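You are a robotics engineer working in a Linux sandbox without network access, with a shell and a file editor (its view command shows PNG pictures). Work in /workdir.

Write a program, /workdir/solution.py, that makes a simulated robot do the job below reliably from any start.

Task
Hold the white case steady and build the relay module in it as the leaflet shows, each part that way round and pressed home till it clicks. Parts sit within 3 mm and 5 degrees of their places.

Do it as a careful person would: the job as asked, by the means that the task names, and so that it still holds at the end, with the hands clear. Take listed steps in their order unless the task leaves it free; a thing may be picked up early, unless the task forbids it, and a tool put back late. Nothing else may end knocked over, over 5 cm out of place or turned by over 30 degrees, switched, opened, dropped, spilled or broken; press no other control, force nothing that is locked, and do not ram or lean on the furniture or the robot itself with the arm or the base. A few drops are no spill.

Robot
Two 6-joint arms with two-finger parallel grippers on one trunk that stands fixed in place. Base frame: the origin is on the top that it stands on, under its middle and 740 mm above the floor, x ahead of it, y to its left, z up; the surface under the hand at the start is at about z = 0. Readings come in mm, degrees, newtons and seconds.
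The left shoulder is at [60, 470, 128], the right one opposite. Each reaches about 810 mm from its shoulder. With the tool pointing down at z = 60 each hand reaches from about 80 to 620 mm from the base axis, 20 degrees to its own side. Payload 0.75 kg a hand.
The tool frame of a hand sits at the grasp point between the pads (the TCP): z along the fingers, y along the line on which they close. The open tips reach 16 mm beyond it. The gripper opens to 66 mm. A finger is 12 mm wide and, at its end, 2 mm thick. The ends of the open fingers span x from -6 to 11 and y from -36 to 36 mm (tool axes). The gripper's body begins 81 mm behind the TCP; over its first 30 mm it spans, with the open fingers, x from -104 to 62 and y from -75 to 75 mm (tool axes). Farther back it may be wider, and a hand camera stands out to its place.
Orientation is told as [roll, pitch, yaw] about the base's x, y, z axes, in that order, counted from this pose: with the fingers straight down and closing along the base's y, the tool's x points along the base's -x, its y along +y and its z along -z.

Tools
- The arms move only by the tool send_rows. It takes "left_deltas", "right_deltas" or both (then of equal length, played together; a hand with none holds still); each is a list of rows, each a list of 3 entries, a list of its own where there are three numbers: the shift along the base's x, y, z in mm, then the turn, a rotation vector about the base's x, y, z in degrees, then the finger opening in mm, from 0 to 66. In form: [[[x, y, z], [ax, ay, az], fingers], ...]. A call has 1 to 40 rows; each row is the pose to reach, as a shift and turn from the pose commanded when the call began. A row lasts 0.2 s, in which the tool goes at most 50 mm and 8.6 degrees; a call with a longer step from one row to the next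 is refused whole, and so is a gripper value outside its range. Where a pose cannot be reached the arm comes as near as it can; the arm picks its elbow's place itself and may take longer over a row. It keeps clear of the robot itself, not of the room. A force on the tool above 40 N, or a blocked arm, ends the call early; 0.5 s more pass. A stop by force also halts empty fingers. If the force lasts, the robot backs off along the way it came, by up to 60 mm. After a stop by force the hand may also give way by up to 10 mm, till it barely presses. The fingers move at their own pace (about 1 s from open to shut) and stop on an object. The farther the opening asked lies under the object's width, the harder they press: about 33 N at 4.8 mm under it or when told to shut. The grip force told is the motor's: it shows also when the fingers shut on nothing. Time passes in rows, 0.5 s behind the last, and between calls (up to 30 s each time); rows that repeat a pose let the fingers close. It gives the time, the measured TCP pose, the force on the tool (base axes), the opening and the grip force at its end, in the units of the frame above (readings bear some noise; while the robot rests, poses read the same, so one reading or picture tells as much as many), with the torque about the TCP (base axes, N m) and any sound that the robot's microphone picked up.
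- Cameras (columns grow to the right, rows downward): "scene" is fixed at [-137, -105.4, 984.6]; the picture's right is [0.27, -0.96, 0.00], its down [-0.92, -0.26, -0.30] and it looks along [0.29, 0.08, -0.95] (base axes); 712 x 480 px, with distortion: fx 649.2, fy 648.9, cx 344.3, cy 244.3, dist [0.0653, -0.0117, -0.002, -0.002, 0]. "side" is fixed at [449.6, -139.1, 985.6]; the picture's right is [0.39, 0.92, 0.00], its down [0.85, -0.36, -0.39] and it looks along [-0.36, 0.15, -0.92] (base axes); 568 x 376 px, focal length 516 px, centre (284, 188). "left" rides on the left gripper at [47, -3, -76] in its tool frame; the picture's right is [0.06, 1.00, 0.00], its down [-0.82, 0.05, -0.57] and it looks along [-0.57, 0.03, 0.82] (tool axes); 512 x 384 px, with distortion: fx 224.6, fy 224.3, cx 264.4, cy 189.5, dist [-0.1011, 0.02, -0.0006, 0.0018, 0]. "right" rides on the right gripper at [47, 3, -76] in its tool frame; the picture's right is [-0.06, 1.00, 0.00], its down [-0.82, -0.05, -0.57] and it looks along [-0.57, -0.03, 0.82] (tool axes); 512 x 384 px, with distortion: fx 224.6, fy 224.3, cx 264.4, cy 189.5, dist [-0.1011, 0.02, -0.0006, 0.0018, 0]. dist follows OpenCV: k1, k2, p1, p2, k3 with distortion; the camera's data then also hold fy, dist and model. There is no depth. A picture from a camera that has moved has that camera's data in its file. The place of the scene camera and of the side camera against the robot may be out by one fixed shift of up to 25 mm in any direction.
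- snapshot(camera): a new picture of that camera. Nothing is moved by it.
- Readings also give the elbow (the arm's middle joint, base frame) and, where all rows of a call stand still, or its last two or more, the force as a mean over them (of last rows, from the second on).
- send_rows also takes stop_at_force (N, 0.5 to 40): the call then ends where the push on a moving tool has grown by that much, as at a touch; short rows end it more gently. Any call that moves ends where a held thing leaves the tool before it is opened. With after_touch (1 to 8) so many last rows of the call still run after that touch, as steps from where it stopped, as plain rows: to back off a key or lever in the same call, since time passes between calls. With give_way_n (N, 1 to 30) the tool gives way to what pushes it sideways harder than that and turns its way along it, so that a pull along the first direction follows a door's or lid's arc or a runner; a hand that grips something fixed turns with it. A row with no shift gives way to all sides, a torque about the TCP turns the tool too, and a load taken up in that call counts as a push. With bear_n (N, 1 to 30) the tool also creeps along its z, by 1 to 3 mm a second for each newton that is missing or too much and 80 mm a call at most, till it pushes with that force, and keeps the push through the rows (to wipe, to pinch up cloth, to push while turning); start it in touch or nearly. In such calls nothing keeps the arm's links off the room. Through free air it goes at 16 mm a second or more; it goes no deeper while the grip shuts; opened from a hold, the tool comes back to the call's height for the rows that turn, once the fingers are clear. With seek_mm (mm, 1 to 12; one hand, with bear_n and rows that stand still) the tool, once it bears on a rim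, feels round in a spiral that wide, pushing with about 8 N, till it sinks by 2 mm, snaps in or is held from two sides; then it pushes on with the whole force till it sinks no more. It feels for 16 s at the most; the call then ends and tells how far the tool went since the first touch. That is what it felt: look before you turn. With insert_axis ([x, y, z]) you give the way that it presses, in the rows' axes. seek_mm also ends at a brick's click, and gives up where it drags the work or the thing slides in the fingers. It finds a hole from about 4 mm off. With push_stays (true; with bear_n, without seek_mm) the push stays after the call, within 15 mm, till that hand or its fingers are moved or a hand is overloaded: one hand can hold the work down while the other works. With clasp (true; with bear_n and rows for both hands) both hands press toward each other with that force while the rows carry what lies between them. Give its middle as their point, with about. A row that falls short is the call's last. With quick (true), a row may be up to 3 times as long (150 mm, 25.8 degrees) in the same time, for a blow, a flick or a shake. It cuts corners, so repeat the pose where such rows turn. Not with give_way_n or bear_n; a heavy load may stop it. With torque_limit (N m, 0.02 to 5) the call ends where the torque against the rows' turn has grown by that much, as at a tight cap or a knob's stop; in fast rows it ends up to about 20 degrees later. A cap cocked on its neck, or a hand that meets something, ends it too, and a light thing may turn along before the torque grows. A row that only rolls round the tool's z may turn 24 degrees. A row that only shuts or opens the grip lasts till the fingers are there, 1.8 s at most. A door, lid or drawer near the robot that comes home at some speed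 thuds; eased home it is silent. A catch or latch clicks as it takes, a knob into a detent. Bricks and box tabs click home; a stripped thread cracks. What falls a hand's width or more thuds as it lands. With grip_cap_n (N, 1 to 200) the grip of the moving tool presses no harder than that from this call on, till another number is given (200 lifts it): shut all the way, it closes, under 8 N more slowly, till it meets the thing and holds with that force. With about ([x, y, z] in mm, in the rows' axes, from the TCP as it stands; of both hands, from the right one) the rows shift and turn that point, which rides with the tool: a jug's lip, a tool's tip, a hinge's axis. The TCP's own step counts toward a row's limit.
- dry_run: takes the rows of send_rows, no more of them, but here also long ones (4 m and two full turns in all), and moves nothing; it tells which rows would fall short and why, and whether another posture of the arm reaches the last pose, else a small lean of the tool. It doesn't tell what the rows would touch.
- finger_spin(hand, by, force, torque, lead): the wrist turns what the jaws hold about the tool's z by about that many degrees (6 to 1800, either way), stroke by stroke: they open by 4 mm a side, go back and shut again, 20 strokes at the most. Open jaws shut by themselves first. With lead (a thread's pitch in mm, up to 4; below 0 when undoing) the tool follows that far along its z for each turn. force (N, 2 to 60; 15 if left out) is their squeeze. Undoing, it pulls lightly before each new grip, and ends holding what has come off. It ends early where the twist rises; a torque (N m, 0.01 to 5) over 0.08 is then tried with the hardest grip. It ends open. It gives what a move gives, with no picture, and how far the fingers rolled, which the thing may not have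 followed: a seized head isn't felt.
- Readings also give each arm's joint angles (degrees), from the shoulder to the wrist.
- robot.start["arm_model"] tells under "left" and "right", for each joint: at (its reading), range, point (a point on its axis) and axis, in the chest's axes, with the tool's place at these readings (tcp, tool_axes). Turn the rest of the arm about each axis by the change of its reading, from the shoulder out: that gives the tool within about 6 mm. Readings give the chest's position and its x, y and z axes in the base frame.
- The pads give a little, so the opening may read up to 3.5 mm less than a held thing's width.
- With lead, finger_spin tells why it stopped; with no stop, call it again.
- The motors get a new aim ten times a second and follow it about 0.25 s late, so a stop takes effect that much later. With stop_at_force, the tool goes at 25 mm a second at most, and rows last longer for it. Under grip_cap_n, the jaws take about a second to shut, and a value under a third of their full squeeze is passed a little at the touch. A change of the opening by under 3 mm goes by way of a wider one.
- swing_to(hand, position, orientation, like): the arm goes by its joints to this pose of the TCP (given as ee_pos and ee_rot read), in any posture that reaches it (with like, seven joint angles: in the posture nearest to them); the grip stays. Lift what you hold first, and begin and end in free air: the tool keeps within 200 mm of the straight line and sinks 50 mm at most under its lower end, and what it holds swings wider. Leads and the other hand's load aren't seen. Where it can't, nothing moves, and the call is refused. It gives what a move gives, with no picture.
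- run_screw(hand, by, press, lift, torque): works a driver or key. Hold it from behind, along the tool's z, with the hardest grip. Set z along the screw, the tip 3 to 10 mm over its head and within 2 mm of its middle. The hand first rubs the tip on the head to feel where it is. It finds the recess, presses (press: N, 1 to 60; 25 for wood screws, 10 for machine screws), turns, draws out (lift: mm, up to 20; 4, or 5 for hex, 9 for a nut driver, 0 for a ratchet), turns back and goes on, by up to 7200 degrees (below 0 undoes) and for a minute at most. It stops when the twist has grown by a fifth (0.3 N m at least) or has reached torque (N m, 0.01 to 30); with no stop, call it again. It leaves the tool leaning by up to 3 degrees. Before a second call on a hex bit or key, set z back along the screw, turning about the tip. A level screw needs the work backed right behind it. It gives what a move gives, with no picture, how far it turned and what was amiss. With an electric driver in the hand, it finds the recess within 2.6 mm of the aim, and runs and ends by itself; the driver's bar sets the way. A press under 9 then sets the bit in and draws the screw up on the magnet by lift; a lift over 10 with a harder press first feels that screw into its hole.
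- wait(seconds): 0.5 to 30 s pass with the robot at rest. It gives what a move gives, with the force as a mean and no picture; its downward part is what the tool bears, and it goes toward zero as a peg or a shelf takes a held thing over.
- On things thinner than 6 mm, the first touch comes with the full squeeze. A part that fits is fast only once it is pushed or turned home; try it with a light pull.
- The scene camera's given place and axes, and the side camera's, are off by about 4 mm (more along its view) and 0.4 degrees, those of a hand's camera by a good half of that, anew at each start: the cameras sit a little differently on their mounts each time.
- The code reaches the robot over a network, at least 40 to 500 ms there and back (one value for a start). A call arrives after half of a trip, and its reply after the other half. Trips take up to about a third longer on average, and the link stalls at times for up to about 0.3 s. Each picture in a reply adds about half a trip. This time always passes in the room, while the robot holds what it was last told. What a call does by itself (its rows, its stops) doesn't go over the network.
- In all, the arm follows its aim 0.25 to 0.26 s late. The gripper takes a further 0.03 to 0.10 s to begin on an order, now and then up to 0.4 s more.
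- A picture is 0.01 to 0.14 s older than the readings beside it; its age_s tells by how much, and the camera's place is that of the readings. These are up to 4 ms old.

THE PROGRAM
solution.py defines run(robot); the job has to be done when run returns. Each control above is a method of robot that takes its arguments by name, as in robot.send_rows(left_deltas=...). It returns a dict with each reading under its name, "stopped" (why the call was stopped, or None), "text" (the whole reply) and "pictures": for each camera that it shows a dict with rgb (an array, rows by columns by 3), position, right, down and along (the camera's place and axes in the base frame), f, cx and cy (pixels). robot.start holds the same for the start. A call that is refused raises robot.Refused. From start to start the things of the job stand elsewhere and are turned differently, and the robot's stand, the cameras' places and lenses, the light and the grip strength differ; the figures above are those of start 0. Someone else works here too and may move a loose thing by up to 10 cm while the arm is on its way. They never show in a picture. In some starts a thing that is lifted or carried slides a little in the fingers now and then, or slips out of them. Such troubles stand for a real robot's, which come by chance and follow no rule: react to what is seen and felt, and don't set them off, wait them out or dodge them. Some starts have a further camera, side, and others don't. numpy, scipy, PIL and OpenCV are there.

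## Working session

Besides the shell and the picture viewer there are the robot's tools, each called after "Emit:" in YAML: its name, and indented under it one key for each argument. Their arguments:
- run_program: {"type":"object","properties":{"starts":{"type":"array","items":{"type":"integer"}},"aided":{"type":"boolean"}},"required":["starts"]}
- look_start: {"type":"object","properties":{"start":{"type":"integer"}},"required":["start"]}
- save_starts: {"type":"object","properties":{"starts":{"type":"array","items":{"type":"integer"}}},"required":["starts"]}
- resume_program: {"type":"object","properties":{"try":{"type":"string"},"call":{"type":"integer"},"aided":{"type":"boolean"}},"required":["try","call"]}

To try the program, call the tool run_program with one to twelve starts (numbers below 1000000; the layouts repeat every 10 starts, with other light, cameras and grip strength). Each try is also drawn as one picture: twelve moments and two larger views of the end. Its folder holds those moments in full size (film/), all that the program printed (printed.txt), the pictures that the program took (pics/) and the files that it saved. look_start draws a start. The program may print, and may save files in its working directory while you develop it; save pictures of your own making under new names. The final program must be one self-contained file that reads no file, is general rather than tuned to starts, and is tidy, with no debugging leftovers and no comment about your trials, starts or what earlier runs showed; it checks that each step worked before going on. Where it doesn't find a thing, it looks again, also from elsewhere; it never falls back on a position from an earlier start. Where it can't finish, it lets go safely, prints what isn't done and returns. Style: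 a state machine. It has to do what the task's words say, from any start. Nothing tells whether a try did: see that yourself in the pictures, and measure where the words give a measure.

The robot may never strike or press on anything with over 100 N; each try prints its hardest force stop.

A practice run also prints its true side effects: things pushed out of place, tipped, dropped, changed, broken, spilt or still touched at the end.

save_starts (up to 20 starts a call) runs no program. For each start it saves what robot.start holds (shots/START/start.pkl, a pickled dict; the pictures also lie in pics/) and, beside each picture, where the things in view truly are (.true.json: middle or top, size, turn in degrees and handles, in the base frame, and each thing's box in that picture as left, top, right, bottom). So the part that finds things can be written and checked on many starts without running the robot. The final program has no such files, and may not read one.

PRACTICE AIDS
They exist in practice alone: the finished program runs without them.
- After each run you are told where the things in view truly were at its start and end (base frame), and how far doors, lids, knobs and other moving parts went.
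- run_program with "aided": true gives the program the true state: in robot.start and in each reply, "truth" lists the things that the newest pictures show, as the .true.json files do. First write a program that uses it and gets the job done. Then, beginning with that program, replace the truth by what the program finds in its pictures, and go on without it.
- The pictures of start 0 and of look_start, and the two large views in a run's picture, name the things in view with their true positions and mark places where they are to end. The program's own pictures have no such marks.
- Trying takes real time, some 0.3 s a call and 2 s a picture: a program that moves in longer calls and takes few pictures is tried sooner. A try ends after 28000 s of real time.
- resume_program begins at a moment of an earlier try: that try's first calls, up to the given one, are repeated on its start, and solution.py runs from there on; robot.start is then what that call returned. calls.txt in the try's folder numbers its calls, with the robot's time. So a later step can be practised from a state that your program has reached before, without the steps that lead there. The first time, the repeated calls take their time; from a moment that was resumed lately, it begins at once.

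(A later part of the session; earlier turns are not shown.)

```bash
cd /workdir; cat src/i_plan.py src/j_work.py
```

```text
# ----------------------------------------------------------------------------
# Planning: the grasps and holds that leave both arms most room.
# ----------------------------------------------------------------------------

STANDOFF = 50.0
PLUG_PUSHES = (6, 9, 12, 15, 18, 21)
ROOMY, ENOUGH = 16.0, 5.0
CASE_SHIFTS = [(0, 0)] + [(r * np.cos(a), r * np.sin(a)) for r in (18, 33, 50, 68, 86)
                          for a in np.radians([0, -30, 30, -60, 60, -90, 90, 180])]
FEET = np.array([[0.0, 0, 0], [60, 470, 0], [60, -470, 0]])
CASE_TURNS = (0, -10, 10, -19, 19)
SPARE_SPOTS = [(x, y) for x in (90, 140, 40, 190, 290) for y in (-130, -180, -230, -280, 130, 180, 230)]


def viewpoint(grasp):
    """Where the hand first looks at what it is going to grasp."""
    return above(grasp @ shift(z=-45), 18)


def way_in(grasp):
    return [grasp, above(grasp, STANDOFF), viewpoint(grasp)]


@dataclass
class Option:
    """One way for a hand to take a part or to hold the case."""
    score: float
    hand: str
    grip: Grip
    grasp: np.ndarray
    thing: Thing
    balls: np.ndarray    # the room that the arm takes meanwhile


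@dataclass
class Plan:
    score: float = 0.0
    take: Option = None
    hold: Option = None


def best_first(options):
    return sorted(options, key=lambda option: -option.score)


def paired(takes, holds):
    """The take and the hold that leave most room, also between the two arms."""
    best, takes = Plan(), best_first(takes)[:24]
    for hold in best_first(holds):
        for take in itertools.takewhile(lambda take: take.score * hold.score / ROOMY > best.score, takes):
            gap = min(1.5 * (ball_gaps(take.balls, hold.balls).min() + 2 - ARM_GAP), ROOMY)
            best = best_first([best, Plan(take.score * hold.score * gap / ROOMY ** 2, take, hold)])[0]
    return best


@contextmanager
def supposing(thing, place, host=None):
    """Lets a thing lie elsewhere, in thought."""
    real = thing.host, thing.place
    thing.host, thing.place = host, place
    try:
        yield
    finally:
        thing.host, thing.place = real


class Planner(Bench):
    def __init__(self, robot):
        super().__init__(robot)
        self.spurned, self.latest = [], None

    def weigh(self, hand, grip, thing, choices, shared=None, force=None):
        """Scores choices of (grasp, cost, poses that it needs) by their least gap; fingers need less than the rest.

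        The first so many poses are shared with the other arm; a force is made in the first one.
        """
        solved = [(*choice, postures) for choice in choices if len(postures := postures_for(hand, choice[2])) == len(choice[2])]
        if not solved:
            return []
        grasps, costs, poses, postures = map(np.array, zip(*solved))
        room, finger = Room(hand, HAND_BALLS, self.boxes([thing])), np.r_[TIP_BALLS, ROOT_BALLS]
        fingers = np.r_[both_fingers(finger, grip.width), both_fingers(finger, grip.opening)]
        balls, weights = placed(poses, fingers), np.where(fingers[:, 2] > -20, 8, 3)
        gaps = np.minimum(box_gaps(balls, room.boxes), ball_gaps(balls, room.balls) - 3) * weights
        slack = np.minimum(np.abs(postures[..., 4]) - 8, np.minimum(postures - JOINT_LOW, JOINT_HIGH - postures).min(axis=2) - 3)
        clear = room.clearance(postures.reshape(-1, 6)).reshape(slack.shape)
        scores = np.min([gaps.min(axis=2), 2.5 * slack, clear], axis=(0, 2)).clip(0, ROOMY)
        scores *= 1 - costs - 0.012 * np.maximum(60 - postures[:, 0, 2], 0)
        options = []
        for score, grasp, joints in zip(scores, grasps, postures):
            if score > 0:
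                aims = [] if force is None else [joints[0] + bend(hand, joints[0], force)]
                taken = arm_balls(hand, [*joints[:shared], *aims], hand_balls(grip.opening)).reshape(-1, 4)
                taken = taken[np.linalg.norm(taken[:, :2] - self.case.pose()[:2, 3], axis=1) < 280]
                score *= 0.4 ** sum(np.allclose(grasp, other) for other in self.spurned)
                options.append(Option(score, hand, grip, grasp, thing, taken))
        return best_first(options)

    def leeway(self, option):
        """How freely the robot, which keeps its hands off its own feet, lets a hand take a thing where it lies."""
        pose, opening = option.thing.pose() @ option.grasp, option.grip.opening
        balls = placed(pose, hand_balls(opening))
        gap = min(box_gaps(balls, BASE_PLATES).min(), ball_gaps(balls, POST_BALLS[:2]).min() - 4)
        inward = unit(min(FEET - pose[:3, 3] * [1, 1, 0], key=norm)) + DOWN / 2
        for margin, share in ((8, 1.0), (3, 0.5), (0, 0.2)):
            if gap > margin + 26 or (gap > margin and self.arms[option.hand].may_reach(shift(*margin * inward) @ pose, opening)):
                return share
        return 0.0

    def allowed(self, options):
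        """The options that the robot allows, scored by their leeway, until enough of them have full leeway."""
        found, free = [], 0
        for option in best_first(options):
            share = self.leeway(option) if free < 12 else 0.0
            option.score, free = share * option.score, free + (share == 1)
            found += [option] * (share > 0)
        return best_first(found)

    def push(self, step):
        """The force that a step needs sideways."""
        return PLUG_PUSHES[3] * self.case.pose()[:3, :3] @ step.axis if step.is_sideways else None

    def takes(self, step, part=None):
        """Ways to bring a part home."""
        grip, case = GRIPS[step.kind], self.case.pose()
        before = case @ step.short_of_home(step.depth + 8)
        in_hand = part is not None and isinstance(part.host, Arm)
        choices = [(grasp, cost, [case @ step.home @ grasp, before @ grasp, above(before @ grasp, 35)]
                    + (way_in(part.pose() @ grasp) if part and not in_hand else []))
                   for grasp, cost in ([(inverse(part.place), 0)] if in_hand else grip.grasps())]
        options = self.weigh(step.hand, grip, part, choices, force=self.push(step))
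        return self.allowed(options) if part and not in_hand and part.root() is not self.case else options

    def picks(self, part):
        """Ways for either hand to take a part, only to lay it elsewhere."""
        options = []
        for hand, grip in itertools.product(HANDS, [GRIPS[part.kind]] + LENGTHWISE * (part.kind == 'plug')):
            choices = [(grasp, cost + 0.4 * (grip in LENGTHWISE), way_in(part.pose() @ grasp)) for grasp, cost in grip.grasps()]
            options += self.weigh(hand, grip, part, choices)
        return self.allowed(options)[:6]

    def ear_holds(self, hand, *places, force=None):
        grip = GRIPS[hand + ' ear']
        choices = [(grasp, cost / 3, [pose for place in places for pose in way_in(place @ grasp)]) for grasp, cost in grip.grasps()]
        return self.weigh(hand, grip, self.case, choices, 1, force)

    def holds(self, step):
        return self.ear_holds(OTHER[step.hand], self.case.pose(), force=-self.push(step) if step.is_sideways else None)

    def best_plan(self, step, parts):
        """The best plan for a step; the present hold is kept where it will do."""
        takes = [take for part in parts for take in self.takes(step, part)]
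        if self.hold and self.hold.hand != step.hand and not step.is_sideways:
            plan = paired(takes, [self.hold])
            if plan.score > 0.6 * self.hold.score:
                return plan
        return paired(takes, self.holds(step)) if takes else Plan()

    def is_clear(self, thing, margin):
        """Whether a thing, with what sits in it, keeps a margin from all else."""
        own = [other for other in self.known() if other.root() is thing]
        balls = np.concatenate([placed(other.pose() @ inverse(other.place), other.balls()) for other in own])
        fixed = np.r_[POST_BALLS, BASE_BALLS]
        return min(box_gaps(balls, BASE_PLATES + self.boxes(own)).min(), ball_gaps(balls, fixed).min()) > margin

    def room_for(self, steps, floor=0.0):
        """The least score that the case's place allows the steps; it stops counting at a floor."""
        least = ROOMY
        for step in steps:
            takes = self.takes(step) if least > floor else []
            least = min(least, paired(takes, self.holds(step)).score if takes and takes[0].score > floor else 0)
        return least

    def roomier_place(self, steps):
        """A place for the case near its first one where the steps have more room, and a hold to slide it there."""
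        here, best, most = self.case.pose(), None, max(1.5 * self.room_for(steps), ENOUGH / 2)
        places = [stepped(self.berth, np.array([x, y, 0, 0, 0, yaw])) for x, y in CASE_SHIFTS for yaw in CASE_TURNS]
        for place in sorted(places, key=lambda place: norm(step_between(here, place) * [1, 1, 1, 1, 1, 1.8])):
            if best and most > ENOUGH * (1.2 if self.is_astray(place) else 2):
                continue
            with supposing(self.case, place):
                score = self.room_for(steps, most) if self.is_clear(self.case, 10) else 0
            if score > most and (hold := self.sliding_hold(place)):
                best, most = (place, hold), 1.2 * score
        return best

    def sliding_hold(self, place):
        holds = [hold for hand in HANDS for hold in self.ear_holds(hand, self.case.pose(), place)]
        return best_first(holds)[0] if holds else None

    def is_astray(self, place):
        """Whether a place is too far from the case's first one to leave the case there."""
        step = step_between(self.berth, place)
        return norm(step[:2]) > 37 or abs(step[5]) > 23

    def way_back(self):
        """A free place for the case, nearer to its first one, and a hold to slide it there."""
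        for share in (0.15, 0.3, 0.0, 0.45):
            place = stepped(self.berth, share * step_between(self.berth, self.case.pose()))
            with supposing(self.case, place):
                is_free = self.is_clear(self.case, 5)
            if is_free and (hold := self.sliding_hold(place)):
                return place, hold
        return None

    def free_places(self, part):
        """Where a part may be laid, as host and place, spot by spot: a plug on the fitted hood, or else on the table."""
        hood, here, yaws = self.things['hood'], part.pose(), range(0, 360, 30)
        if part.kind == 'plug' and hood.host is self.case and not any(plug.host is hood for plug in self.plugs):
            yield [(hood, upright(-22, 0, hood.shape.high[2], yaw)) for yaw in yaws]
        for spot in sorted(SPARE_SPOTS, key=lambda spot: norm(here[:2, 3] - spot)):
            places = []
            for place in [upright(*spot, 0, yaw_of(here) + yaw) for yaw in yaws]:
                with supposing(part, place):
                    places += [(None, place)] * bool(self.is_clear(part, 30))
            yield places

    def laying(self, pick, host, place):
        """The score for laying a part down with the grasp that took it."""
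        part = pick.thing
        with supposing(part, place, host):
            options = self.weigh(pick.hand, pick.grip, part, [(pick.grasp, 0, way_in(part.pose() @ pick.grasp))])
        return options[0].score if options else 0.0

    def spare_place(self, part):
        """A place where the hand can lay what it holds."""
        pick = Option(ROOMY, part.host.hand, GRIPS[part.kind], inverse(part.place), part, NO_BALLS)
        for places in self.free_places(part):
            best = max(places, key=lambda place: self.laying(pick, *place), default=None)
            if best and self.laying(pick, *best) > ENOUGH:
                return best
        raise Trouble(f'there is no room to lay the {part.name} down')

    def handier_place(self, step, parts, score):
        """A way to take one of the parts, the most awkward first, and a place from which it is easier to bring home."""
        holds, most, best = self.holds(step), 1.5 * score, None
        for picks in sorted(filter(None, map(self.picks, parts)), key=lambda picks: picks[0].score):
            part = picks[0].thing
            for places in self.free_places(part):
                for host, place in places:
                    with supposing(part, place, host):
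                        onward = paired(self.takes(step, part), holds).score
                    for pick in picks if onward > most else []:
                        score = onward * pick.score * self.laying(pick, host, place) / ROOMY ** 2
                        if score > most:
                            most, best = score, (pick, host, place)
                if best and most > 0.3 * picks[0].score * self.room_for([step]) / ROOMY:
                    break
            if best:
                return best
        return None
# ----------------------------------------------------------------------------
# The handwork: taking hold, lining up, pressing home and letting go.
# ----------------------------------------------------------------------------


def squared(place, planned):
    """A place in the hand, as the pads correct it: centred between them, and flat on both."""
    x, _, z, _, pitch, _ = to_twist(inverse(PAD) @ place @ inverse(planned) @ PAD)
    return PAD @ shift(x, 0, z) @ turn(y=pitch) @ inverse(PAD) @ planned


class Worker(Planner):
    def sight(self, arm, thing, grasp):
        """Looks at a thing that the hand is about to grasp, and makes sure that it still lies there."""
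        root, planned = thing.root(), thing.pose()
        self.go(arm, viewpoint(planned @ grasp), OPEN)
        self.spot(self.look(arm), root)
        if norm(step_between(planned, thing.pose())) > 15:
            raise Moved(root)

    def grasp(self, option):
        """Shuts the fingers on a thing, by sight."""
        arm, thing, grip, grasp = self.arms[option.hand], option.thing, option.grip, option.grasp
        self.latest = option
        self.sight(arm, thing, grasp)
        height = thing.shape.high[2] - grip.tips_z + 7
        arm.slide(above(thing.pose(arm) @ grasp, height), grip.opening)
        view = self.look(arm)
        self.track(view, thing.root(), NEAR)
        if thing.host:
            self.track(view, thing, STEADY)
        arm.settle(above(thing.pose(arm) @ grasp, height), 1.5, tries=2)
        arm.slide(above(thing.pose(arm) @ grasp, 1.0), speed=8)
        arm.settle(thing.pose(arm) @ grasp, 0.8, tries=3)
        arm.check(arm.grip(0))
        if not grip.is_met_by(arm.gap):
            self.let_go(arm, grip)
            raise Missing(thing)

    def let_go(self, arm, grip):
        arm.relax()
        arm.grip(grip.opening)
        arm.rise(STANDOFF)

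    def hold_case(self, hold):
        self.grasp(hold)
        self.hold = hold

    def free_case(self):
        hold, self.hold = self.hold, None
        if hold:
            self.let_go(self.arms[hold.hand], hold.grip)

    def slide_case(self, place):
        """Draws the held case over the table."""
        arm, grasp = self.arms[self.hold.hand], inverse(self.case.pose()) @ self.holder.pose
        goal = place @ grasp
        arm.slide(goal, speed=4, free=False)
        for _ in range(3):
            arm.aim_at(stepped(arm.aim, 0.7 * step_between(arm.pose, goal) * [1, 1, 0, 0, 0, 1]), speed=3, rest=1, free=False)
        reached = arm.pose @ inverse(grasp)
        self.case.put(None, upright(*reached[:2, 3], 0, yaw_of(reached)))
        self.free_case()
        self.spot(self.look(arm), self.case)

    def pick(self, take):
        arm, part = self.arms[take.hand], take.thing
        self.grasp(take)
        part.put(arm, squared(inverse(arm.pose) @ part.pose(arm), inverse(take.grasp)))
        arm.slide(above(arm.pose, 12), speed=5)
        self.leave(arm, STANDOFF - 12)
        self.watch(self.look(arm), part, JUST_TAKEN)

    def lay(self, part, host, place):
        """Sets a held part down, on the table or on another thing."""
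        arm = part.host

        def goal(height):
            return above((host.pose(arm) if host else np.eye(4)) @ place @ inverse(part.place), height)

        self.go(arm, goal(STANDOFF))
        view = self.look(arm)
        self.watch(view, part)
        if host:
            self.spot(view, host.root())
        arm.slide(goal(7))
        arm.settle(goal(6), 1.5, tries=2)
        arm.slide(goal(-2), speed=3, free=False)
        part.put(host, place)
        part.floor = 0.0
        self.let_go(arm, GRIPS[part.kind])

    def aligned(self, step, part, gap):
        """The tool's pose with the held part so far short of its home."""
        return above(self.case.pose(part.host), -0.6 * step.is_sideways) @ step.short_of_home(gap) @ inverse(part.place)

    def offset(self, step, part):
        """Where the held part is from its home: along the way in, across it, and turned."""
        error = step_between(step.home, inverse(self.case.pose(part.host)) @ part.pose())
        along = error[:3] @ step.axis
        return -along, error[:3] - along * step.axis, error[3:]

    def push_axis(self, step):
        return self.case.pose(self.arms[step.hand])[:3, :3] @ step.axis

    def preview(self, step, grasp):
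        """Sights the case with the empty hand, from where it will hold a part that hides it."""
        arm, before = self.arms[step.hand], step.short_of_home(step.depth + 3) @ grasp
        self.go(arm, above(self.case.pose() @ before, 40), OPEN)
        self.spot(self.look(arm), self.case)
        arm.slide(above(self.case.pose(arm) @ before, 12))
        self.track(self.look(arm), self.case, NEAR)

    def keep_in_sight(self, step, part):
        """Follows the held part, and the case as far as the part leaves it in sight."""
        view = self.look(part.host)
        self.watch(view, part)
        if not step.hides_case:
            return self.track(view, self.case, STEADY)
        found = self.measure(view, self.case, STEADY)
        if found.count > 60 and found.support > GOOD_FIT:
            self.note(view, self.case, found, charted=False)

    def line_up(self, step, part):
        arm = part.host
        self.go(arm, above(self.aligned(step, part, step.depth + 8), 35))
        view = self.look(arm)
        self.watch(view, part)
        if not step.hides_case:
            self.spot(view, self.case)
        arm.slide(self.aligned(step, part, step.depth + 8), speed=10)
        for tolerance in (0.7, 0.7, 0.7, 0.9, 1.2, 1.6):
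            self.keep_in_sight(step, part)
            gap, across, turned = self.offset(step, part)
            if gap < step.depth + 4.5 and norm(across) < tolerance and norm(turned) < 1.5 * tolerance:
                return
            arm.settle(self.aligned(step, part, step.depth + 3), 0.5, self.push_axis(step), tries=3)
        raise Trouble(f'the {part.name} would not line up')

    def press_down(self, step, part, has_clicked):
        """Presses a part that is lined up; where it sits on a rim, the hand feels round for the way in."""
        arm, axis = part.host, self.push_axis(step)
        if self.offset(step, part)[0] > 3:
            arm.slide(self.aligned(step, part, 1.0), speed=3, free=False)
        for force in (7, 14, 22):
            if has_clicked() or (force > 7 and self.offset(step, part)[0] > step.depth - 2):
                break
            arm.check(arm.aim_at(arm.aim_to_push(self.aligned(step, part, 0), force * axis), speed=4, rest=1, free=False))
        if not has_clicked():
            arm.play([arm.aim] * 3, free=False, bear_n=18, seek_mm=4, insert_axis=axis.tolist())

    def press_sideways(self, step, part, has_clicked):
        """Pushes a plug in, ever harder, while the other hand pushes back as hard."""
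        arm, holder = part.host, self.holder
        stand, first = holder.joints, self.case.pose(arm)
        if self.offset(step, part)[0] > 6:
            arm.slide(self.aligned(step, part, 5.0), speed=3, free=False)
        for push in PLUG_PUSHES:
            self.keep_in_sight(step, part)
            gap, across, turned = self.offset(step, part)
            if has_clicked() or norm(across) > 4 or norm(turned) > 6 or norm(step_between(first, self.case.pose(arm))) > 18:
                break
            force = push * self.push_axis(step)
            self.link.ramp({arm: arm.aim_to_push(self.aligned(step, part, max(gap - 2, 0)), force + 0.7 * DOWN),
                            holder: holder.aim_to_stand(stand, -force, part.pose()[:3, 3])})
        self.link.ramp({arm: arm.aim_to_stand(arm.joints), holder: holder.aim_to_stand(holder.joints)}, speed=8)
        self.keep_in_sight(step, part)

    def check_seat(self, arm, step, part):
        """Looks whether a part that was let go sits in its place; if not, it counts as loose."""
        view = self.look(arm)
        self.track(view, self.case, NEAR)
        found = self.measure(view, part, CLOSE)
        error = step_between(self.case.pose(arm) @ step.home, found.seen)
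        if found.support > GOOD_FIT and (norm(error[:3]) > 3 or norm(error[3:]) > 5):
            print(f'the {part.name} does not seem to sit right')

    def is_near_home(self, step, part, margin):
        if self.case.place is None or part.kind != step.kind:
            return False
        gap, across, _ = self.offset(step, part)
        return -margin < gap < step.depth + margin / 2 and norm(across) < margin

    def retreat(self, arm, step):
        """Takes a hand away from whatever it touches; a part that has not gone home is drawn out again."""
        part = self.load(arm)
        arm.relax()
        if not part:
            arm.grip(min(arm.gap + 14, OPEN))
        elif self.is_near_home(step, part, 25):
            axis = (part.pose() @ inverse(step.home))[:3, :3] @ step.axis
            goal = shift(*axis * -(step.depth + 8)) @ arm.pose
            arm.slide(goal, speed=4, free=False)
            arm.settle(goal, 2.0, tries=3)
        self.leave(arm, min(STANDOFF, 130 - arm.pose[2, 3]))
```

```bash
cd /workdir; cat src/k_job.py
```

```text
# ----------------------------------------------------------------------------
# The job, as a state machine.
# ----------------------------------------------------------------------------

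State = Enum('State', 'SURVEY FIND CHOOSE MAKE_ROOM RELAY SET_DOWN HOLD PICK ALIGN PRESS RELEASE RECOVER FINISH END')
TRIES_A_STEP = 10


class Job(Worker):
    """Each state is a method that does its work, checks it, and returns the next state."""

    def __init__(self, robot):
        super().__init__(robot)
        self.state, self.step, self.plan, self.target = State.SURVEY, STEPS[0], Plan(), None
        self.done, self.pressed_again = {}, []
        self.tries = self.misfits = self.slides = self.relays = self.clicks_before = self.pops_before = 0
        self.trouble = None

    def run(self):
        while self.state is not State.END:
            try:
                self.state = getattr(self, 'on_' + self.state.name.lower())()
            except Trouble as trouble:
                print(f'{self.state.name}: {trouble}')
                self.tries, self.trouble = self.tries + 1, trouble
                self.spurn(trouble)
                self.state = State.END if self.tries > TRIES_A_STEP + 4 else State.RECOVER
        undone = [step.name for step in STEPS if step.name not in self.done]
        undone += ['a part that came loose again'] * self.is_any_loose()
        print('Not done: ' + ', '.join(undone) if undone else 'The module is built.')

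    @property
    def part(self):
        return self.plan.take.thing

    def spurn(self, trouble):
        """Marks the grasps that have led to a trouble, so that the next plan prefers others."""
        if self.state in (State.ALIGN, State.PRESS) and (isinstance(trouble, Blocked) or self.misfits > 1):
            self.spurned += [self.plan.take.grasp, self.plan.hold.grasp]
        elif self.latest and isinstance(trouble, Blocked):
            self.spurned += [self.latest.grasp]
        self.latest = None

    def has_clicked(self):
        """Whether the part has clicked; a latch that lets go and takes again also clicks."""
        clicks, pops = self.link.clicks - self.clicks_before, self.link.pops - self.pops_before
        return clicks > pops or (clicks > 0 and self.offset(self.step, self.part)[0] < 3)

    def is_any_loose(self):
        return self.link.clicks - self.link.pops < len(self.done)

    def next_step(self):
        """The leaflet's next step; but where a latch has let go, an earlier one to press home again."""
        done = [step for step in STEPS if step.name in self.done]
        if self.is_any_loose() and not any(map(self.load, self.arms.values())):
            stack = [step for step in done[::-1] if not step.is_sideways]
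            open_to_press = stack[:1] + ([step for step in done[::-1] if step.is_sideways] if 'hood' in self.done else stack)
            for step in open_to_press:
                if step.name not in self.pressed_again:
                    return step
        return next((step for step in STEPS if step.name not in self.done), None)

    def parts_for(self, step):
        """The parts that would do for a step."""
        part = self.done.get(step.name) or self.load(self.arms[step.hand]) or self.things.get(step.name)
        spare = [plug for plug in self.plugs if plug not in self.done.values()]
        return [part] if part else [plug for plug in spare if plug.host] or spare

    def clear_hands(self):
        for arm in sorted(self.arms.values(), key=lambda arm: arm is self.holder):
            if arm is self.holder:
                self.free_case()
            self.rest(arm)

    def on_survey(self):
        for arm in self.arms.values():
            self.rest(arm)
            self.calibrate(arm)
        self.find_leaflet(self.overviews())
        return State.FIND

    def on_find(self):
        """Finds whatever has no known place."""
        self.clear_hands()
        views = self.overviews()
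        for kind in dict.fromkeys(thing.kind for thing in self.lost()):
            self.find([thing for thing in self.lost() if thing.kind == kind], views)
        board, rails = self.things['board'], self.things['rails']
        if rails.place is None:
            rails.put(None, above(board.pose(), -board.floor))
        return State.CHOOSE

    def on_choose(self):
        if self.tries > TRIES_A_STEP:
            return State.FINISH
        if self.lost():
            return State.FIND
        step = self.step = self.next_step()
        if step is None:
            return State.FINISH
        if self.berth is None:
            self.berth = self.case.pose().copy()
        parts = self.parts_for(step)
        self.plan = self.best_plan(step, parts)
        if any(self.load(arm) and (arm.hand != step.hand or self.misfits > 2 or self.plan.score < ENOUGH / 3)
               for arm in self.arms.values()):
            return State.SET_DOWN
        if self.plan.score < ENOUGH and not isinstance(parts[0].host, Arm):
            room = self.room_for([step])
            if room < ENOUGH / (1 + self.slides) and self.slides < 4:
                alike = [other for other in STEPS if other.kind == step.kind and other.name not in self.done]
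                self.target = self.roomier_place(alike or [step]) or self.roomier_place([step])
                if self.target:
                    return State.MAKE_ROOM
            if room > (2 + self.relays) * self.plan.score and self.relays < 4 and parts[0].host is not self.case:
                self.target = self.handier_place(step, parts, self.plan.score)
                if self.target:
                    return State.RELAY
        if not self.plan.take:
            raise Trouble(f'there is no room to put the {step.name} in')
        return State.HOLD

    def on_make_room(self):
        place, hold = self.target
        self.clear_hands()
        self.hold_case(hold)
        self.slides += 1
        self.slide_case(place)
        return State.CHOOSE

    def on_relay(self):
        pick, host, place = self.target
        self.clear_hands()
        self.pick(pick)
        self.relays += 1
        self.lay(pick.thing, host, place)
        return State.CHOOSE

    def on_set_down(self):
        """Lays a part that is badly held on the table, to take it afresh."""
        self.clear_hands()
        for part in filter(None, map(self.load, self.arms.values())):
            self.lay(part, *self.spare_place(part))
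        self.misfits = 0
        return State.CHOOSE

    def on_hold(self):
        if self.plan.hold is not self.hold:
            self.clear_hands()
            self.hold_case(self.plan.hold)
        return State.PICK

    def on_pick(self):
        step, part = self.step, self.part
        self.clicks_before, self.pops_before = self.link.clicks, self.link.pops
        if part.host is self.case:
            self.pressed_again.append(step.name)
            self.grasp(self.plan.take)
            part.put(self.arms[step.hand], inverse(self.arms[step.hand].pose) @ part.pose(self.arms[step.hand]))
            return State.PRESS
        if not isinstance(part.host, Arm):
            if step.hides_case:
                self.preview(step, self.plan.take.grasp)
            self.pick(self.plan.take)
        return State.ALIGN

    def on_align(self):
        self.line_up(self.step, self.part)
        return State.PRESS

    def on_press(self):
        step, part = self.step, self.part
        (self.press_sideways if step.is_sideways else self.press_down)(step, part, self.has_clicked)
        if not (self.has_clicked() or step.name in self.done):
            self.misfits += 1
            raise Trouble(f'the {part.name} did not click home')
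        return State.RELEASE

    def on_release(self):
        step, part, arm = self.step, self.part, self.part.host
        part.put(self.case, step.home)
        self.done[step.name] = part
        self.tries = self.misfits = self.slides = self.relays = 0
        self.spurned = []
        if not self.is_any_loose():
            self.pressed_again = []
        self.let_go(arm, GRIPS[step.kind])
        self.check_seat(arm, step, part)
        return State.CHOOSE

    def on_recover(self):
        """Takes stock after a trouble: what is still held, and what has to be looked for."""
        self.link.call('wait', seconds=1)
        for arm in self.arms.values():
            part = self.load(arm)
            if part and arm.gap < GRIPS[part.kind].width / 2:
                if self.is_near_home(self.step, part, 3):
                    part.put(self.case, self.step.short_of_home(self.offset(self.step, part)[0]))
                else:
                    part.fall()
            elif part and self.done.get(self.step.name) is part:
                return State.RELEASE
        for arm in self.arms.values():
            if arm is not self.holder:
                self.retreat(arm, self.step)
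        if self.hold and (any(self.hold.grasp is grasp for grasp in self.spurned) or not self.hold.grip.is_met_by(self.holder.gap)):
            self.clear_hands()
        if isinstance(self.trouble, Missing):
            thing = self.trouble.thing
            (thing.root() if self.tries % 2 or thing.host is self.case else thing).astray = True
        if self.case.astray and not self.done:
            self.berth = None
        return State.CHOOSE

    def on_finish(self):
        if any(map(self.load, self.arms.values())):
            return State.SET_DOWN
        self.clear_hands()
        if self.berth is not None and self.case.place is not None and self.is_astray(self.case.pose()) and self.slides < 6:
            self.target = self.way_back()
            if self.target:
                return State.MAKE_ROOM
        return State.END


def run(robot):
    Job(robot).run()
```

```bash
cd /workdir/dev; cat prs.py snd.py replay.py sh.py ed.py plan_test.py; ls ../runs | tail -15; ls
```

```text
import sys,re,glob
import numpy as np
rows={}
for d in sorted(glob.glob(f'/workdir/runs/{sys.argv[1]}*')):
    cur=None
    for l in open(d+'/trace.txt'):
        m=re.match(r'CK (\d+) \(\d+\) (\w+) (.*) \d+s',l)
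        if m:
            cur=[] if m[2]=='PRESS' else None
            if cur is not None:rows.setdefault(m[3],[]).append((d[-2:]+'@'+m[1],cur));last=None
        elif cur is not None:
            m=re.match(r'  offset (\d+) (\S+) \[(.*?)\] \[(.*?)\] F \[(.*?)\]',l)
            if m and m[1]!=last:
                last=m[1];a=np.array(m[3].split(),float);F=np.array(m[5].split(),float)
                cur.append(f"{m[2]}({a[0]:.1f},{a[1]+a[2]:.1f})"+(f"F{F[2]:.0f}" if 'plug' not in list(rows)[-1] else ''))
            m=re.search(r"! (\d+) .*heard: ([^']*)",l)
            if m:cur.append(('SEEK' if 'first touch' in l else '')+m[2].upper()+'@'+m[1])
for k,v in rows.items():
    if len(sys.argv)>2 and not re.search(sys.argv[2],k):continue
    print(k)
    for n,c in v:print('  ',n,' '.join(c))
import sys,re,glob
for d in sorted(glob.glob(f'/workdir/runs/{sys.argv[1]}*')):
    out=[];cur=''
    for l in open(d+'/trace.txt'):
        m=re.match(r'CK \d+ \(\d+\) (\w+) (.*) \d+s',l)
        if m:cur=m[1][:3].lower()+':'+''.join(w[:3] for w in m[2].split())
        m=re.search(r"! (\d+) .*heard: ([^']*)",l)
        if m:out.append((cur,m[1],m[2]))
    s=' '.join(o[2] for o in out)
    print(d[-12:],s.count('snap'),s.count('pop'),[o for i,o in enumerate(out) if o[2]!='snap' or not o[0].startswith('pre') or sum(p[0]==o[0] for p in out)>1])
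"""offline: job+view at a snapshot call of a run"""
import pickle,glob,json,time,sys
exec(open('/tmp/lib.py').read())
from mont import mont
from ld import load
class Fake:
    def __init__(s,start):s.start=start;s.Refused=Exception;s.log=[];s.notes=[];s.base=0;s.t0=time.time()
def logof(run):return load(sorted(glob.glob(f'/workdir/runs/{run}*'))[0])
def at(run,call,ck):
    global REC
    s,l=logof(run);REC=r=Fake(s);job=restore(*ck)
    for n,k,rep in l[:call]:
        if 'left_ee_pos' in rep:
            for a in job.arms.values():a.read(rep)
    if l[call-1][0]!='snapshot':return job,None
    r.snapshot=lambda camera:l[call-1][2]
    cam=l[call-1][1]['camera']
    if cam in HANDS:return job,job.look(job.arms[cam])
    v=job.snapshot(cam);v.eye=Eye(job.chart,cam,v.given);return job,v
def draw(view,fits,sc=1.5,gamma=.75):
    o=cv2.resize((255*(view.rgb[...,::-1]/255)**gamma).astype(np.uint8),None,fx=sc,fy=sc,interpolation=cv2.INTER_CUBIC)
    for f in fits:
        e=f.edges
        if e is None:continue
        a=view.project(apply(f.pose,e.points-e.halves*.5));b=view.project(apply(f.pose,e.points+e.halves*.5))
        for p,q,w in zip(a,b,e.weight):cv2.line(o,tuple(np.round(((p+.5)*sc-.5)*16).astype(int)),tuple(np.round(((q+.5)*sc-.5)*16).astype(int)),(0,255,255) if w>.45 else (0,0,255),1,cv2.LINE_AA,4)
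    return o
"""python sh.py run call... : overlays of the fits made in those pictures"""
from ld import *
import os
def sh(run,calls,sc=1.5,cols=3,crop=None,lines=True,out='a',gamma=.75):
    d=sorted(glob.glob(f'/workdir/runs/{run}*'))[0];s,l=load(d);N=pickle.load(open(d+'/notes.pkl','rb'));ims=[]
    for c in calls:
        o=cv2.resize((255*(bgr(pic(l,c-1))/255)**gamma).astype(np.uint8),None,fx=sc,fy=sc,interpolation=cv2.INTER_CUBIC)
        for n in N:
            if n.get('call')==c-1 and lines:
                for p,q,w in zip(n['a'].astype(float),n['b'].astype(float),n['w']):cv2.line(o,tuple(np.round(((p+.5)*sc-.5)*16).astype(int)),tuple(np.round(((q+.5)*sc-.5)*16).astype(int)),(0,255,255) if w>.45 else (0,0,255),1,cv2.LINE_AA,4)
        if crop:o=o[int(crop[1]*sc):int(crop[3]*sc),int(crop[0]*sc):int(crop[2]*sc)]
        ims.append(o)
    cv2.imwrite(f'/workdir/v/{out}.png',mont(ims,cols,1,calls))
if __name__=='__main__':
    kw=dict(a.split('=') for a in sys.argv[2:] if '=' in a)
    sh(sys.argv[1],[int(a) for a in sys.argv[2:] if '=' not in a],**{k:eval(v) for k,v in kw.items()})
def sub(p,*pairs):
    p='/workdir/'+p;s=open(p).read()
    for a,b in pairs:
        assert s.count(a)>=1,(p,a);s=s.replace(a,b)
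    open(p,'w').write(s)
exec(open('plan_lib.py').read())
def may(arm,pose,op):
    B=placed(pose,hand_balls(op));a=np.linalg.norm(B[:,:2]-shoulder(arm.hand)[:2],axis=1)-104;b=B[:,2]-79
    return (np.hypot(np.maximum(a,0),np.maximum(b,0))-B[:,3]).min()>10 and ball_gaps(B,POST_BALLS[:2]).min()>12
Arm.may_reach=may
for st in eval(sys.argv[1]):
    job=mk(st);out=[];t0=time.time();job.berth=job.case.pose().copy()
    while len(job.done)<14:
        try:s=Job.__dict__['on_choose'].__closure__[0].cell_contents(job)
        except Trouble as t:out.append(str(t));break
        if s is State.MAKE_ROOM:out.append(f'ROOM{step_between(job.berth,job.target[0])[[0,1,5]].round()} {job.target[1].hand} {job.target[1].score:.0f}');job.case.place=job.target[0];job.slides+=1;job.hold=None
        elif s is State.RELAY:p,h,pl=job.target;out.append(f'RELAY{"hood" if h else ""}{to_twist(pl)[[0,1,5]].round()} {p.score:.0f} {desc(p.grasp)}');p.thing.put(h,pl);job.relays+=1;job.hold=None
        else:
            P=job.plan;out.append(f'{job.step.name[:3]} {P.score:.0f}'+(f'[{desc(P.take.grasp)} {desc(P.hold.grasp)} e{reachable(P.take.hand,job.case.pose()@job.step.home@P.take.grasp)[2]:.0f}]' if job.step.is_sideways else '')+('' if P.hold is job.hold else 'H'));job.hold=P.hold;job.part.put(job.case,job.step.home);job.done[job.step.name]=job.part;job.link.clicks+=1;job.slides=job.relays=0
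    print(st,' '.join(out),f'{time.time()-t0:.0f}s',flush=True)
037_start30
038_start30
039_start40
039_start43
039_start46
040_start50
040_start51
040_start52
040_start53
040_start54
040_start55
040_start56
040_start57
040_start58
040_start59
aimfit.py
aims.py
c_models.py
dimfit.py
dims.json
dims.py
e1.py
e10.py
e11.py
e2.py
e20.py
e21.py
e22.py
e3.py
e4.py
e5.py
e6.py
e7.py
e8.py
e9.py
e_arm_old.py
ed.py
exp_head.py
fit_fingers.py
ikdata.py
ikfit.py
ikfit2.py
items.py
jerr.py
jl.py
keep.py
kin0.py
lag.py
ld.py
leads.py
lib0.py
mkexp.sh
models.py
mont.py
p.py
plan_lib.py
plan_test.py
plot.py
probe_fit.py
prs.py
pt.py
q.py
q2.py
replay.py
search_test.py
seat.py
seat2.py
sh.py
snd.py
st2.py
stats.py
stiff.py
t.py
vz.py
```

```bash
cd /workdir/dev; timeout 300 python prs.py 040 'display|hood' | cut -c1-220 | head -120
```

```text
hood
   50@317 38.7(0.2,0.4)F-4 SNAP@319
   51@308 37.9(0.0,0.5) 2.3(-2.7,-0.7) 1.4(-2.2,-0.8) SEEKSNAP@313
   52@325 38.9(-0.0,0.0) SNAP@327
   53@301 39.0(0.1,-0.1) SNAP@303
   54@324 39.7(0.2,-0.5) SNAP@326
   55@336 40.2(-0.5,0.1) 6.3(2.5,0.1) 5.0(1.6,0.2) SNAP@340
   56@300 38.0(-0.0,-0.4) SNAP@302
   57@336 38.9(-0.2,-0.3) SNAP@338
   58@306 39.2(0.2,0.1) SNAP@308
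   59@334 40.2(0.4,0.4) SNAP@336
display
   50@374 10.0(-0.8,-0.4)F-2 SNAP@376
   51@374 11.3(-1.1,-0.5) SNAP@376
   52@375 9.7(0.5,-0.2) 6.5(-1.5,0.9) SEEKSNAP@378
   53@338 10.2(-0.2,0.3) 4.6(-3.3,0.4) POP@341 3.2(-3.4,0.3) SEEKSNAP@343 -1.3(-3.6,0.0)
   53@355 -1.4(-0.9,0.1) -1.5(-1.0,0.1) -1.6(-0.9,0.0) POP@358 SEEKSNAP@359 -2.0(0.7,-0.5)
   54@372 8.2(0.2,-0.1) SNAP@374
   55@388 10.1(0.2,-0.1) 6.4(0.4,0.4) SEEKSNAP@391
   56@343 10.5(-0.0,0.2) SNAP@345
   57@380 10.0(-0.1,-0.4) SNAP@382
   58@353 10.7(-0.1,-0.2) 1.6(-2.1,0.1) SNAP, POP, POP@356 0.3(-2.7,-0.1)
   58@367 -0.3(-0.3,0.0) -0.5(-0.4,-0.1) -0.5(-0.4,-0.2) POP@370 SEEKSNAP@371 -0.4(0.1,0.0)
   59@376 9.9(-0.4,-0.2) SNAP@378
```

```bash
cd /workdir; awk '/CK 353/,/CK 420/' runs/040_start58/trace.txt | cut -c1-250 | head -90
```

```text
CK 353 (353) PRESS display 889s
  offset 353 10.7 [-0.1 -0.2  0. ] [0.  0.3 0.1] F [ 0.5 -0.1  1.5] case [168.5  -2.6  -1.1] -90.1 [ 0.2 -0.6  4. ]
  offset 355 1.6 [-2.1  0.1  0. ] [0.1 0.8 0.1] F [ 1.4  7.6 10.6] case [168.5  -2.6  -1.1] -90.1 [-0.4 -0.9  3.7]
  ! 356 ['heard: snap, pop, pop']
  offset 356 0.3 [-2.7 -0.1  0. ] [0.3 0.8 0.1] F [ 2.7 10.6 16.5] case [168.5  -2.6  -1.1] -90.1 [ 0.3 -1.7  1.7]
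  offset 356 0.3 [-2.7 -0.1  0. ] [0.3 0.8 0.1] F [ 2.7 10.6 16.5] case [168.5  -2.6  -1.1] -90.1 [ 0.3 -1.7  1.7]
  offset 356 0.3 [-2.7 -0.1  0. ] [0.3 0.8 0.1] F [ 2.7 10.6 16.5] case [168.5  -2.6  -1.1] -90.1 [ 0.3 -1.7  1.7]
CK 356 (356) RELEASE display 899s
  ! 357 ['heard: snap']
   see 360 case sup 0.83 n 671 [-0.1  0.2  0.6  0.5 -1.7  0. ] tilt 1.0 z -0.5
   see 360 display sup 0.97 n 115 [-0.6  0.1 -0.9 -0.   0.3 -0.1] tilt 0.7 z 49.8
CK 360 (360) CHOOSE display 908s
  plan 16 take 16 display y180p-0 hold 16 y0p-50 x (-89.3, 0)
CK 360 (360) HOLD display 908s
CK 360 (360) PICK display 908s
   rate 362 right case q 0.76 sup 0.85 at [169.  -3.  -0.] -90 tilt 1.0
   see 364 case sup 0.79 n 627 [-0.2 -0.6 -0.8 -0.5  0.2  0.1] tilt 1.0 z -1.2
   see 364 display sup 0.94 n 127 [-0.3  0.  -0.3 -0.   0.  -0.1] tilt 1.0 z 49.6
CK 367 (367) PRESS display 926s
  offset 367 -0.3 [-0.3  0.   0. ] [-0.   0.  -0.1] F [-1.9 -7.5 -0.1] case [167.9  -2.2  -1.2] -90.1 [-0.2 -0.5  3.6]
  offset 368 -0.5 [-0.4 -0.1  0. ] [-0.  -0.  -0.1] F [ 1.2  3.3 11.2] case [167.9  -2.2  -1.2] -90.1 [ 0.5 -1.3  3.1]
  offset 369 -0.5 [-0.4 -0.2  0. ] [ 0.   0.1 -0.1] F [ 2.4 10.4 18.9] case [167.9  -2.2  -1.2] -90.1 [ 0.5 -0.8  2.7]
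  ! 370 ['heard: pop']
  ! 371 ['the right tool went since the first touch: [0.0, -0.1, 0.2]', 'heard: snap', 'stopped in row 3 (right hand): it sank and bears again, or is held from two sides; the commanded pose is now the measured one']
  offset 371 -0.4 [ 0.1 -0.   0. ] [-0.1  0.1 -0.1] F [ 1.1  7.2 24. ] case [167.9  -2.2  -1.2] -90.1 [ 0.2 -1.   3.5]
CK 371 (371) RELEASE display 937s
   see 375 case sup 0.84 n 634 [ 0.3  0.8  0.7  0.8 -0.5 -0. ] tilt 1.3 z -0.5
   see 375 display sup 0.97 n 111 [-0.4  0.1 -1.2 -0.   0.2 -0.1] tilt 1.1 z 49.7
CK 375 (375) CHOOSE display 944s
  ! 376 ['every row is in reach']
  ! 377 ['every row is in reach']
  ! 378 ['every row is in reach']
  ! 379 ["right hand would fall short: row 1 (row 1: the arm would meet the robot's body; short by 54.0 mm and 16.0 degrees; another posture of the arm reaches the last pose)"]
  ! 380 ["right hand would fall short: row 1 (row 1: the arm would meet the robot's body; short by 109.0 mm and 48.0 degrees; another posture of the arm reaches the last pose)"]
  ! 381 ['every row is in reach']
  ! 382 ['every row is in reach']
  ! 383 ['every row is in reach']
  ! 384 ['every row is in reach']
  ! 385 ['every row is in reach']
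  ! 386 ['every row is in reach']
  plan 6 take 12 plug 1 y90p-6 hold 13 y0p-54 x (-89.3, 0)
CK 386 (386) HOLD front left plug 948s
   rate 398 left case q 0.71 sup 0.81 at [170.  -3.  -0.] -90 tilt 0.2
   see 400 case sup 0.87 n 134 [ 0.5 -0.2  0.7 -0.2 -0.7 -0.3] tilt 0.9 z 0.3
CK 405 (405) PICK front left plug 976s
   rate 407 right plug 1 q 0.78 sup 0.90 at [  11. -224.    0.] 80 tilt 0.8
   rate 407 right plug 1 q 0.36 sup 0.46 at [  14. -222.    5.] 169 tilt 1.4
   rate 407 right plug 1 q 0.40 sup 0.51 at [   9. -224.   -6.] -101 tilt 0.3
   rate 407 right plug 1 q 0.44 sup 0.52 at [  15. -222.    7.] -12 tilt 0.8
   see 409 plug 1 sup 0.82 n 110 [ 0.1 -0.2 -0.9 -1.   0.1  0. ] tilt 1.8 z -0.9
   see 415 plug 1 sup 0.76 n 98 [ 0.  -0.3  0.  -0.1 -0.   0. ] tilt 1.8 z 49.0
CK 415 (415) ALIGN front left plug 1006s
   see 417 plug 1 sup 0.72 n 98 [ 0. -0. -0.  0. -0.  0.] tilt 1.4 z 45.7
   rate 417 right case q 0.62 sup 0.80 at [169.  -1.  -1.] -91 tilt 0.3
   rate 417 right case q 0.62 sup 0.79 at [169.  -1.  -1.] -91 tilt 0.3
   see 419 plug 1 sup 0.70 n 98 [ 0. -0. -0.  0. -0.  0.] tilt 0.5 z 13.7
   see 419 case sup 0.62 n 183 [ 0.3  0.4 -0.3 -0.   0.1 -0.3] tilt 0.4 z -1.4
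  offset 419 15.9 [ 0.8  0.  -0.9] [ 0.3 -0.8  0.3] F [-0.4  3.8  3.5] case [168.8  -1.3  -1.4] -91.2 [-0.5 -1.1 -0.6]
   see 423 plug 1 sup 0.70 n 98 [ 0.  -0.1 -0.   0.  -0.   0. ] tilt 0.7 z 15.1
   see 423 case sup 0.66 n 179 [-0.1 -0.   0.6  0.1  0.   0.2] tilt 0.4 z -0.8
  offset 423 10.9 [-0.4  0.   0. ] [ 0.2  0.4 -0.2] F [ 0.8  7.5 -3. ] case [168.8  -1.1  -0.8] -91.0 [0.2 0.  0.6]
CK 423 (423) PRESS front left plug 1038s
  offset 423 10.9 [-0.4  0.   0. ] [ 0.2  0.4 -0.2] F [ 0.8  7.5 -3. ] case [168.8  -1.1  -0.8] -91.0 [0.2 0.  0.6]
   see 425 plug 1 sup 0.71 n 98 [ 0.  -0.1 -0.   0.  -0.   0. ] tilt 0.9 z 14.8
   see 425 case sup 0.69 n 187 [ 0.2  0.6 -0.5 -0.1 -0.1 -0.1] tilt 0.4 z -1.3
  offset 425 9.4 [-0.5  0.   0.2] [-0.4  0.4  0. ] F [-1.  -6.8 -0.2] case [169.4  -1.3  -1.3] -91.0 [ 0.2 -1.3 -0.5]
   see 427 plug 1 sup 0.68 n 92 [ 0.  -0.1 -0.   0.  -0.   0. ] tilt 0.8 z 14.9
   see 427 case sup 0.72 n 188 [ 0.1  0.3  0.4  0.1 -0.   0.1] tilt 0.3 z -0.8
  offset 427 7.7 [-0.3  0.  -0. ] [-0.4  0.4 -0.2] F [-6.4 -1.1  1.4] case [169.7  -1.5  -0.8] -91.0 [ 7.9 -2.6  0.2]
   see 429 plug 1 sup 0.66 n 92 [ 0.  -0.1 -0.   0.  -0.   0. ] tilt 0.6 z 14.8
   see 429 case sup 0.71 n 193 [-0.5 -0.4 -0.2 -0.2 -0.3  0.7] tilt 0.4 z -1.0
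  offset 429 5.6 [-0.3  0.   0.1] [-0.   0.6 -0.8] F [-10.2  -6.5  -3.1] case [169.3  -1.   -1. ] -90.3 [ 8.  -0.3 -0.2]
  ! 430 ['heard: snap']
   see 431 plug 1 sup 0.71 n 90 [ 0. -0.  0.  0. -0.  0.] tilt 0.4 z 14.8
   see 431 case sup 0.76 n 203 [-0.1  0.1 -0.  -0.1 -0.1  0.3] tilt 0.5 z -1.1
  offset 431 1.8 [-0.  0.  0.] [ 0.2  0.6 -0.5] F [-12.5 -10.7  -2.7] case [169.4  -0.9  -1.1] -89.9 [12.8 -1.9 -0.1]
   see 433 plug 1 sup 0.71 n 90 [ 0. -0.  0.  0. -0.  0.] tilt 0.6 z 15.0
   see 433 case sup 0.76 n 200 [-0.5 -1.  -0.2 -0.1 -0.1 -0.2] tilt 0.7 z -1.2
CK 433 (433) RELEASE front left plug 1060s
   see 437 case sup 0.82 n 455 [-0.4 -1.4  0.5  0.6  0.2  0.2] tilt 0.1 z -0.7
   see 437 plug 1 sup 0.91 n 100 [-0.  -0.3 -0.3  0.1  0.  -0.1] tilt 0.1 z 14.5
CK 437 (437) CHOOSE front left plug 1069s
  plan 2 take 12 plug 1 y90p-6 hold 13 y0p-54 x (-89.3, 0)
CK 437 (437) MAKE_ROOM front left plug 1074s
   rate 446 left case q 0.69 sup 0.84 at [167.   0.   1.] -91 tilt 0.4
   see 448 case sup 0.75 n 180 [ 1.   1.  -0.2  0.1 -0.2  0.5] tilt 0.6 z 0.8
   rate 460 left case q 0.55 sup 0.77 at [183.   6.   1.] -101 tilt 0.6
   rate 460 left case q 0.55 sup 0.77 at [183.   6.   1.] -101 tilt 0.6
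 chart [ 0.2  0.4  0.2  0.2  0.8  3.2 -0.2 -0.   0.4 -0.4  2.5 -0.7] [-15.8  -9.   -0.3] [('tray', 229, -252, -88), ('case', 183, 6, -101), ('leaflet', 478, 5, -79), ('plug 2', -17, -127, -71), ('plug 3', 71, -179, -116), ('plug 4', -4, -292, 83)]
CK 460 (460) CHOOSE front left plug 1127s
```

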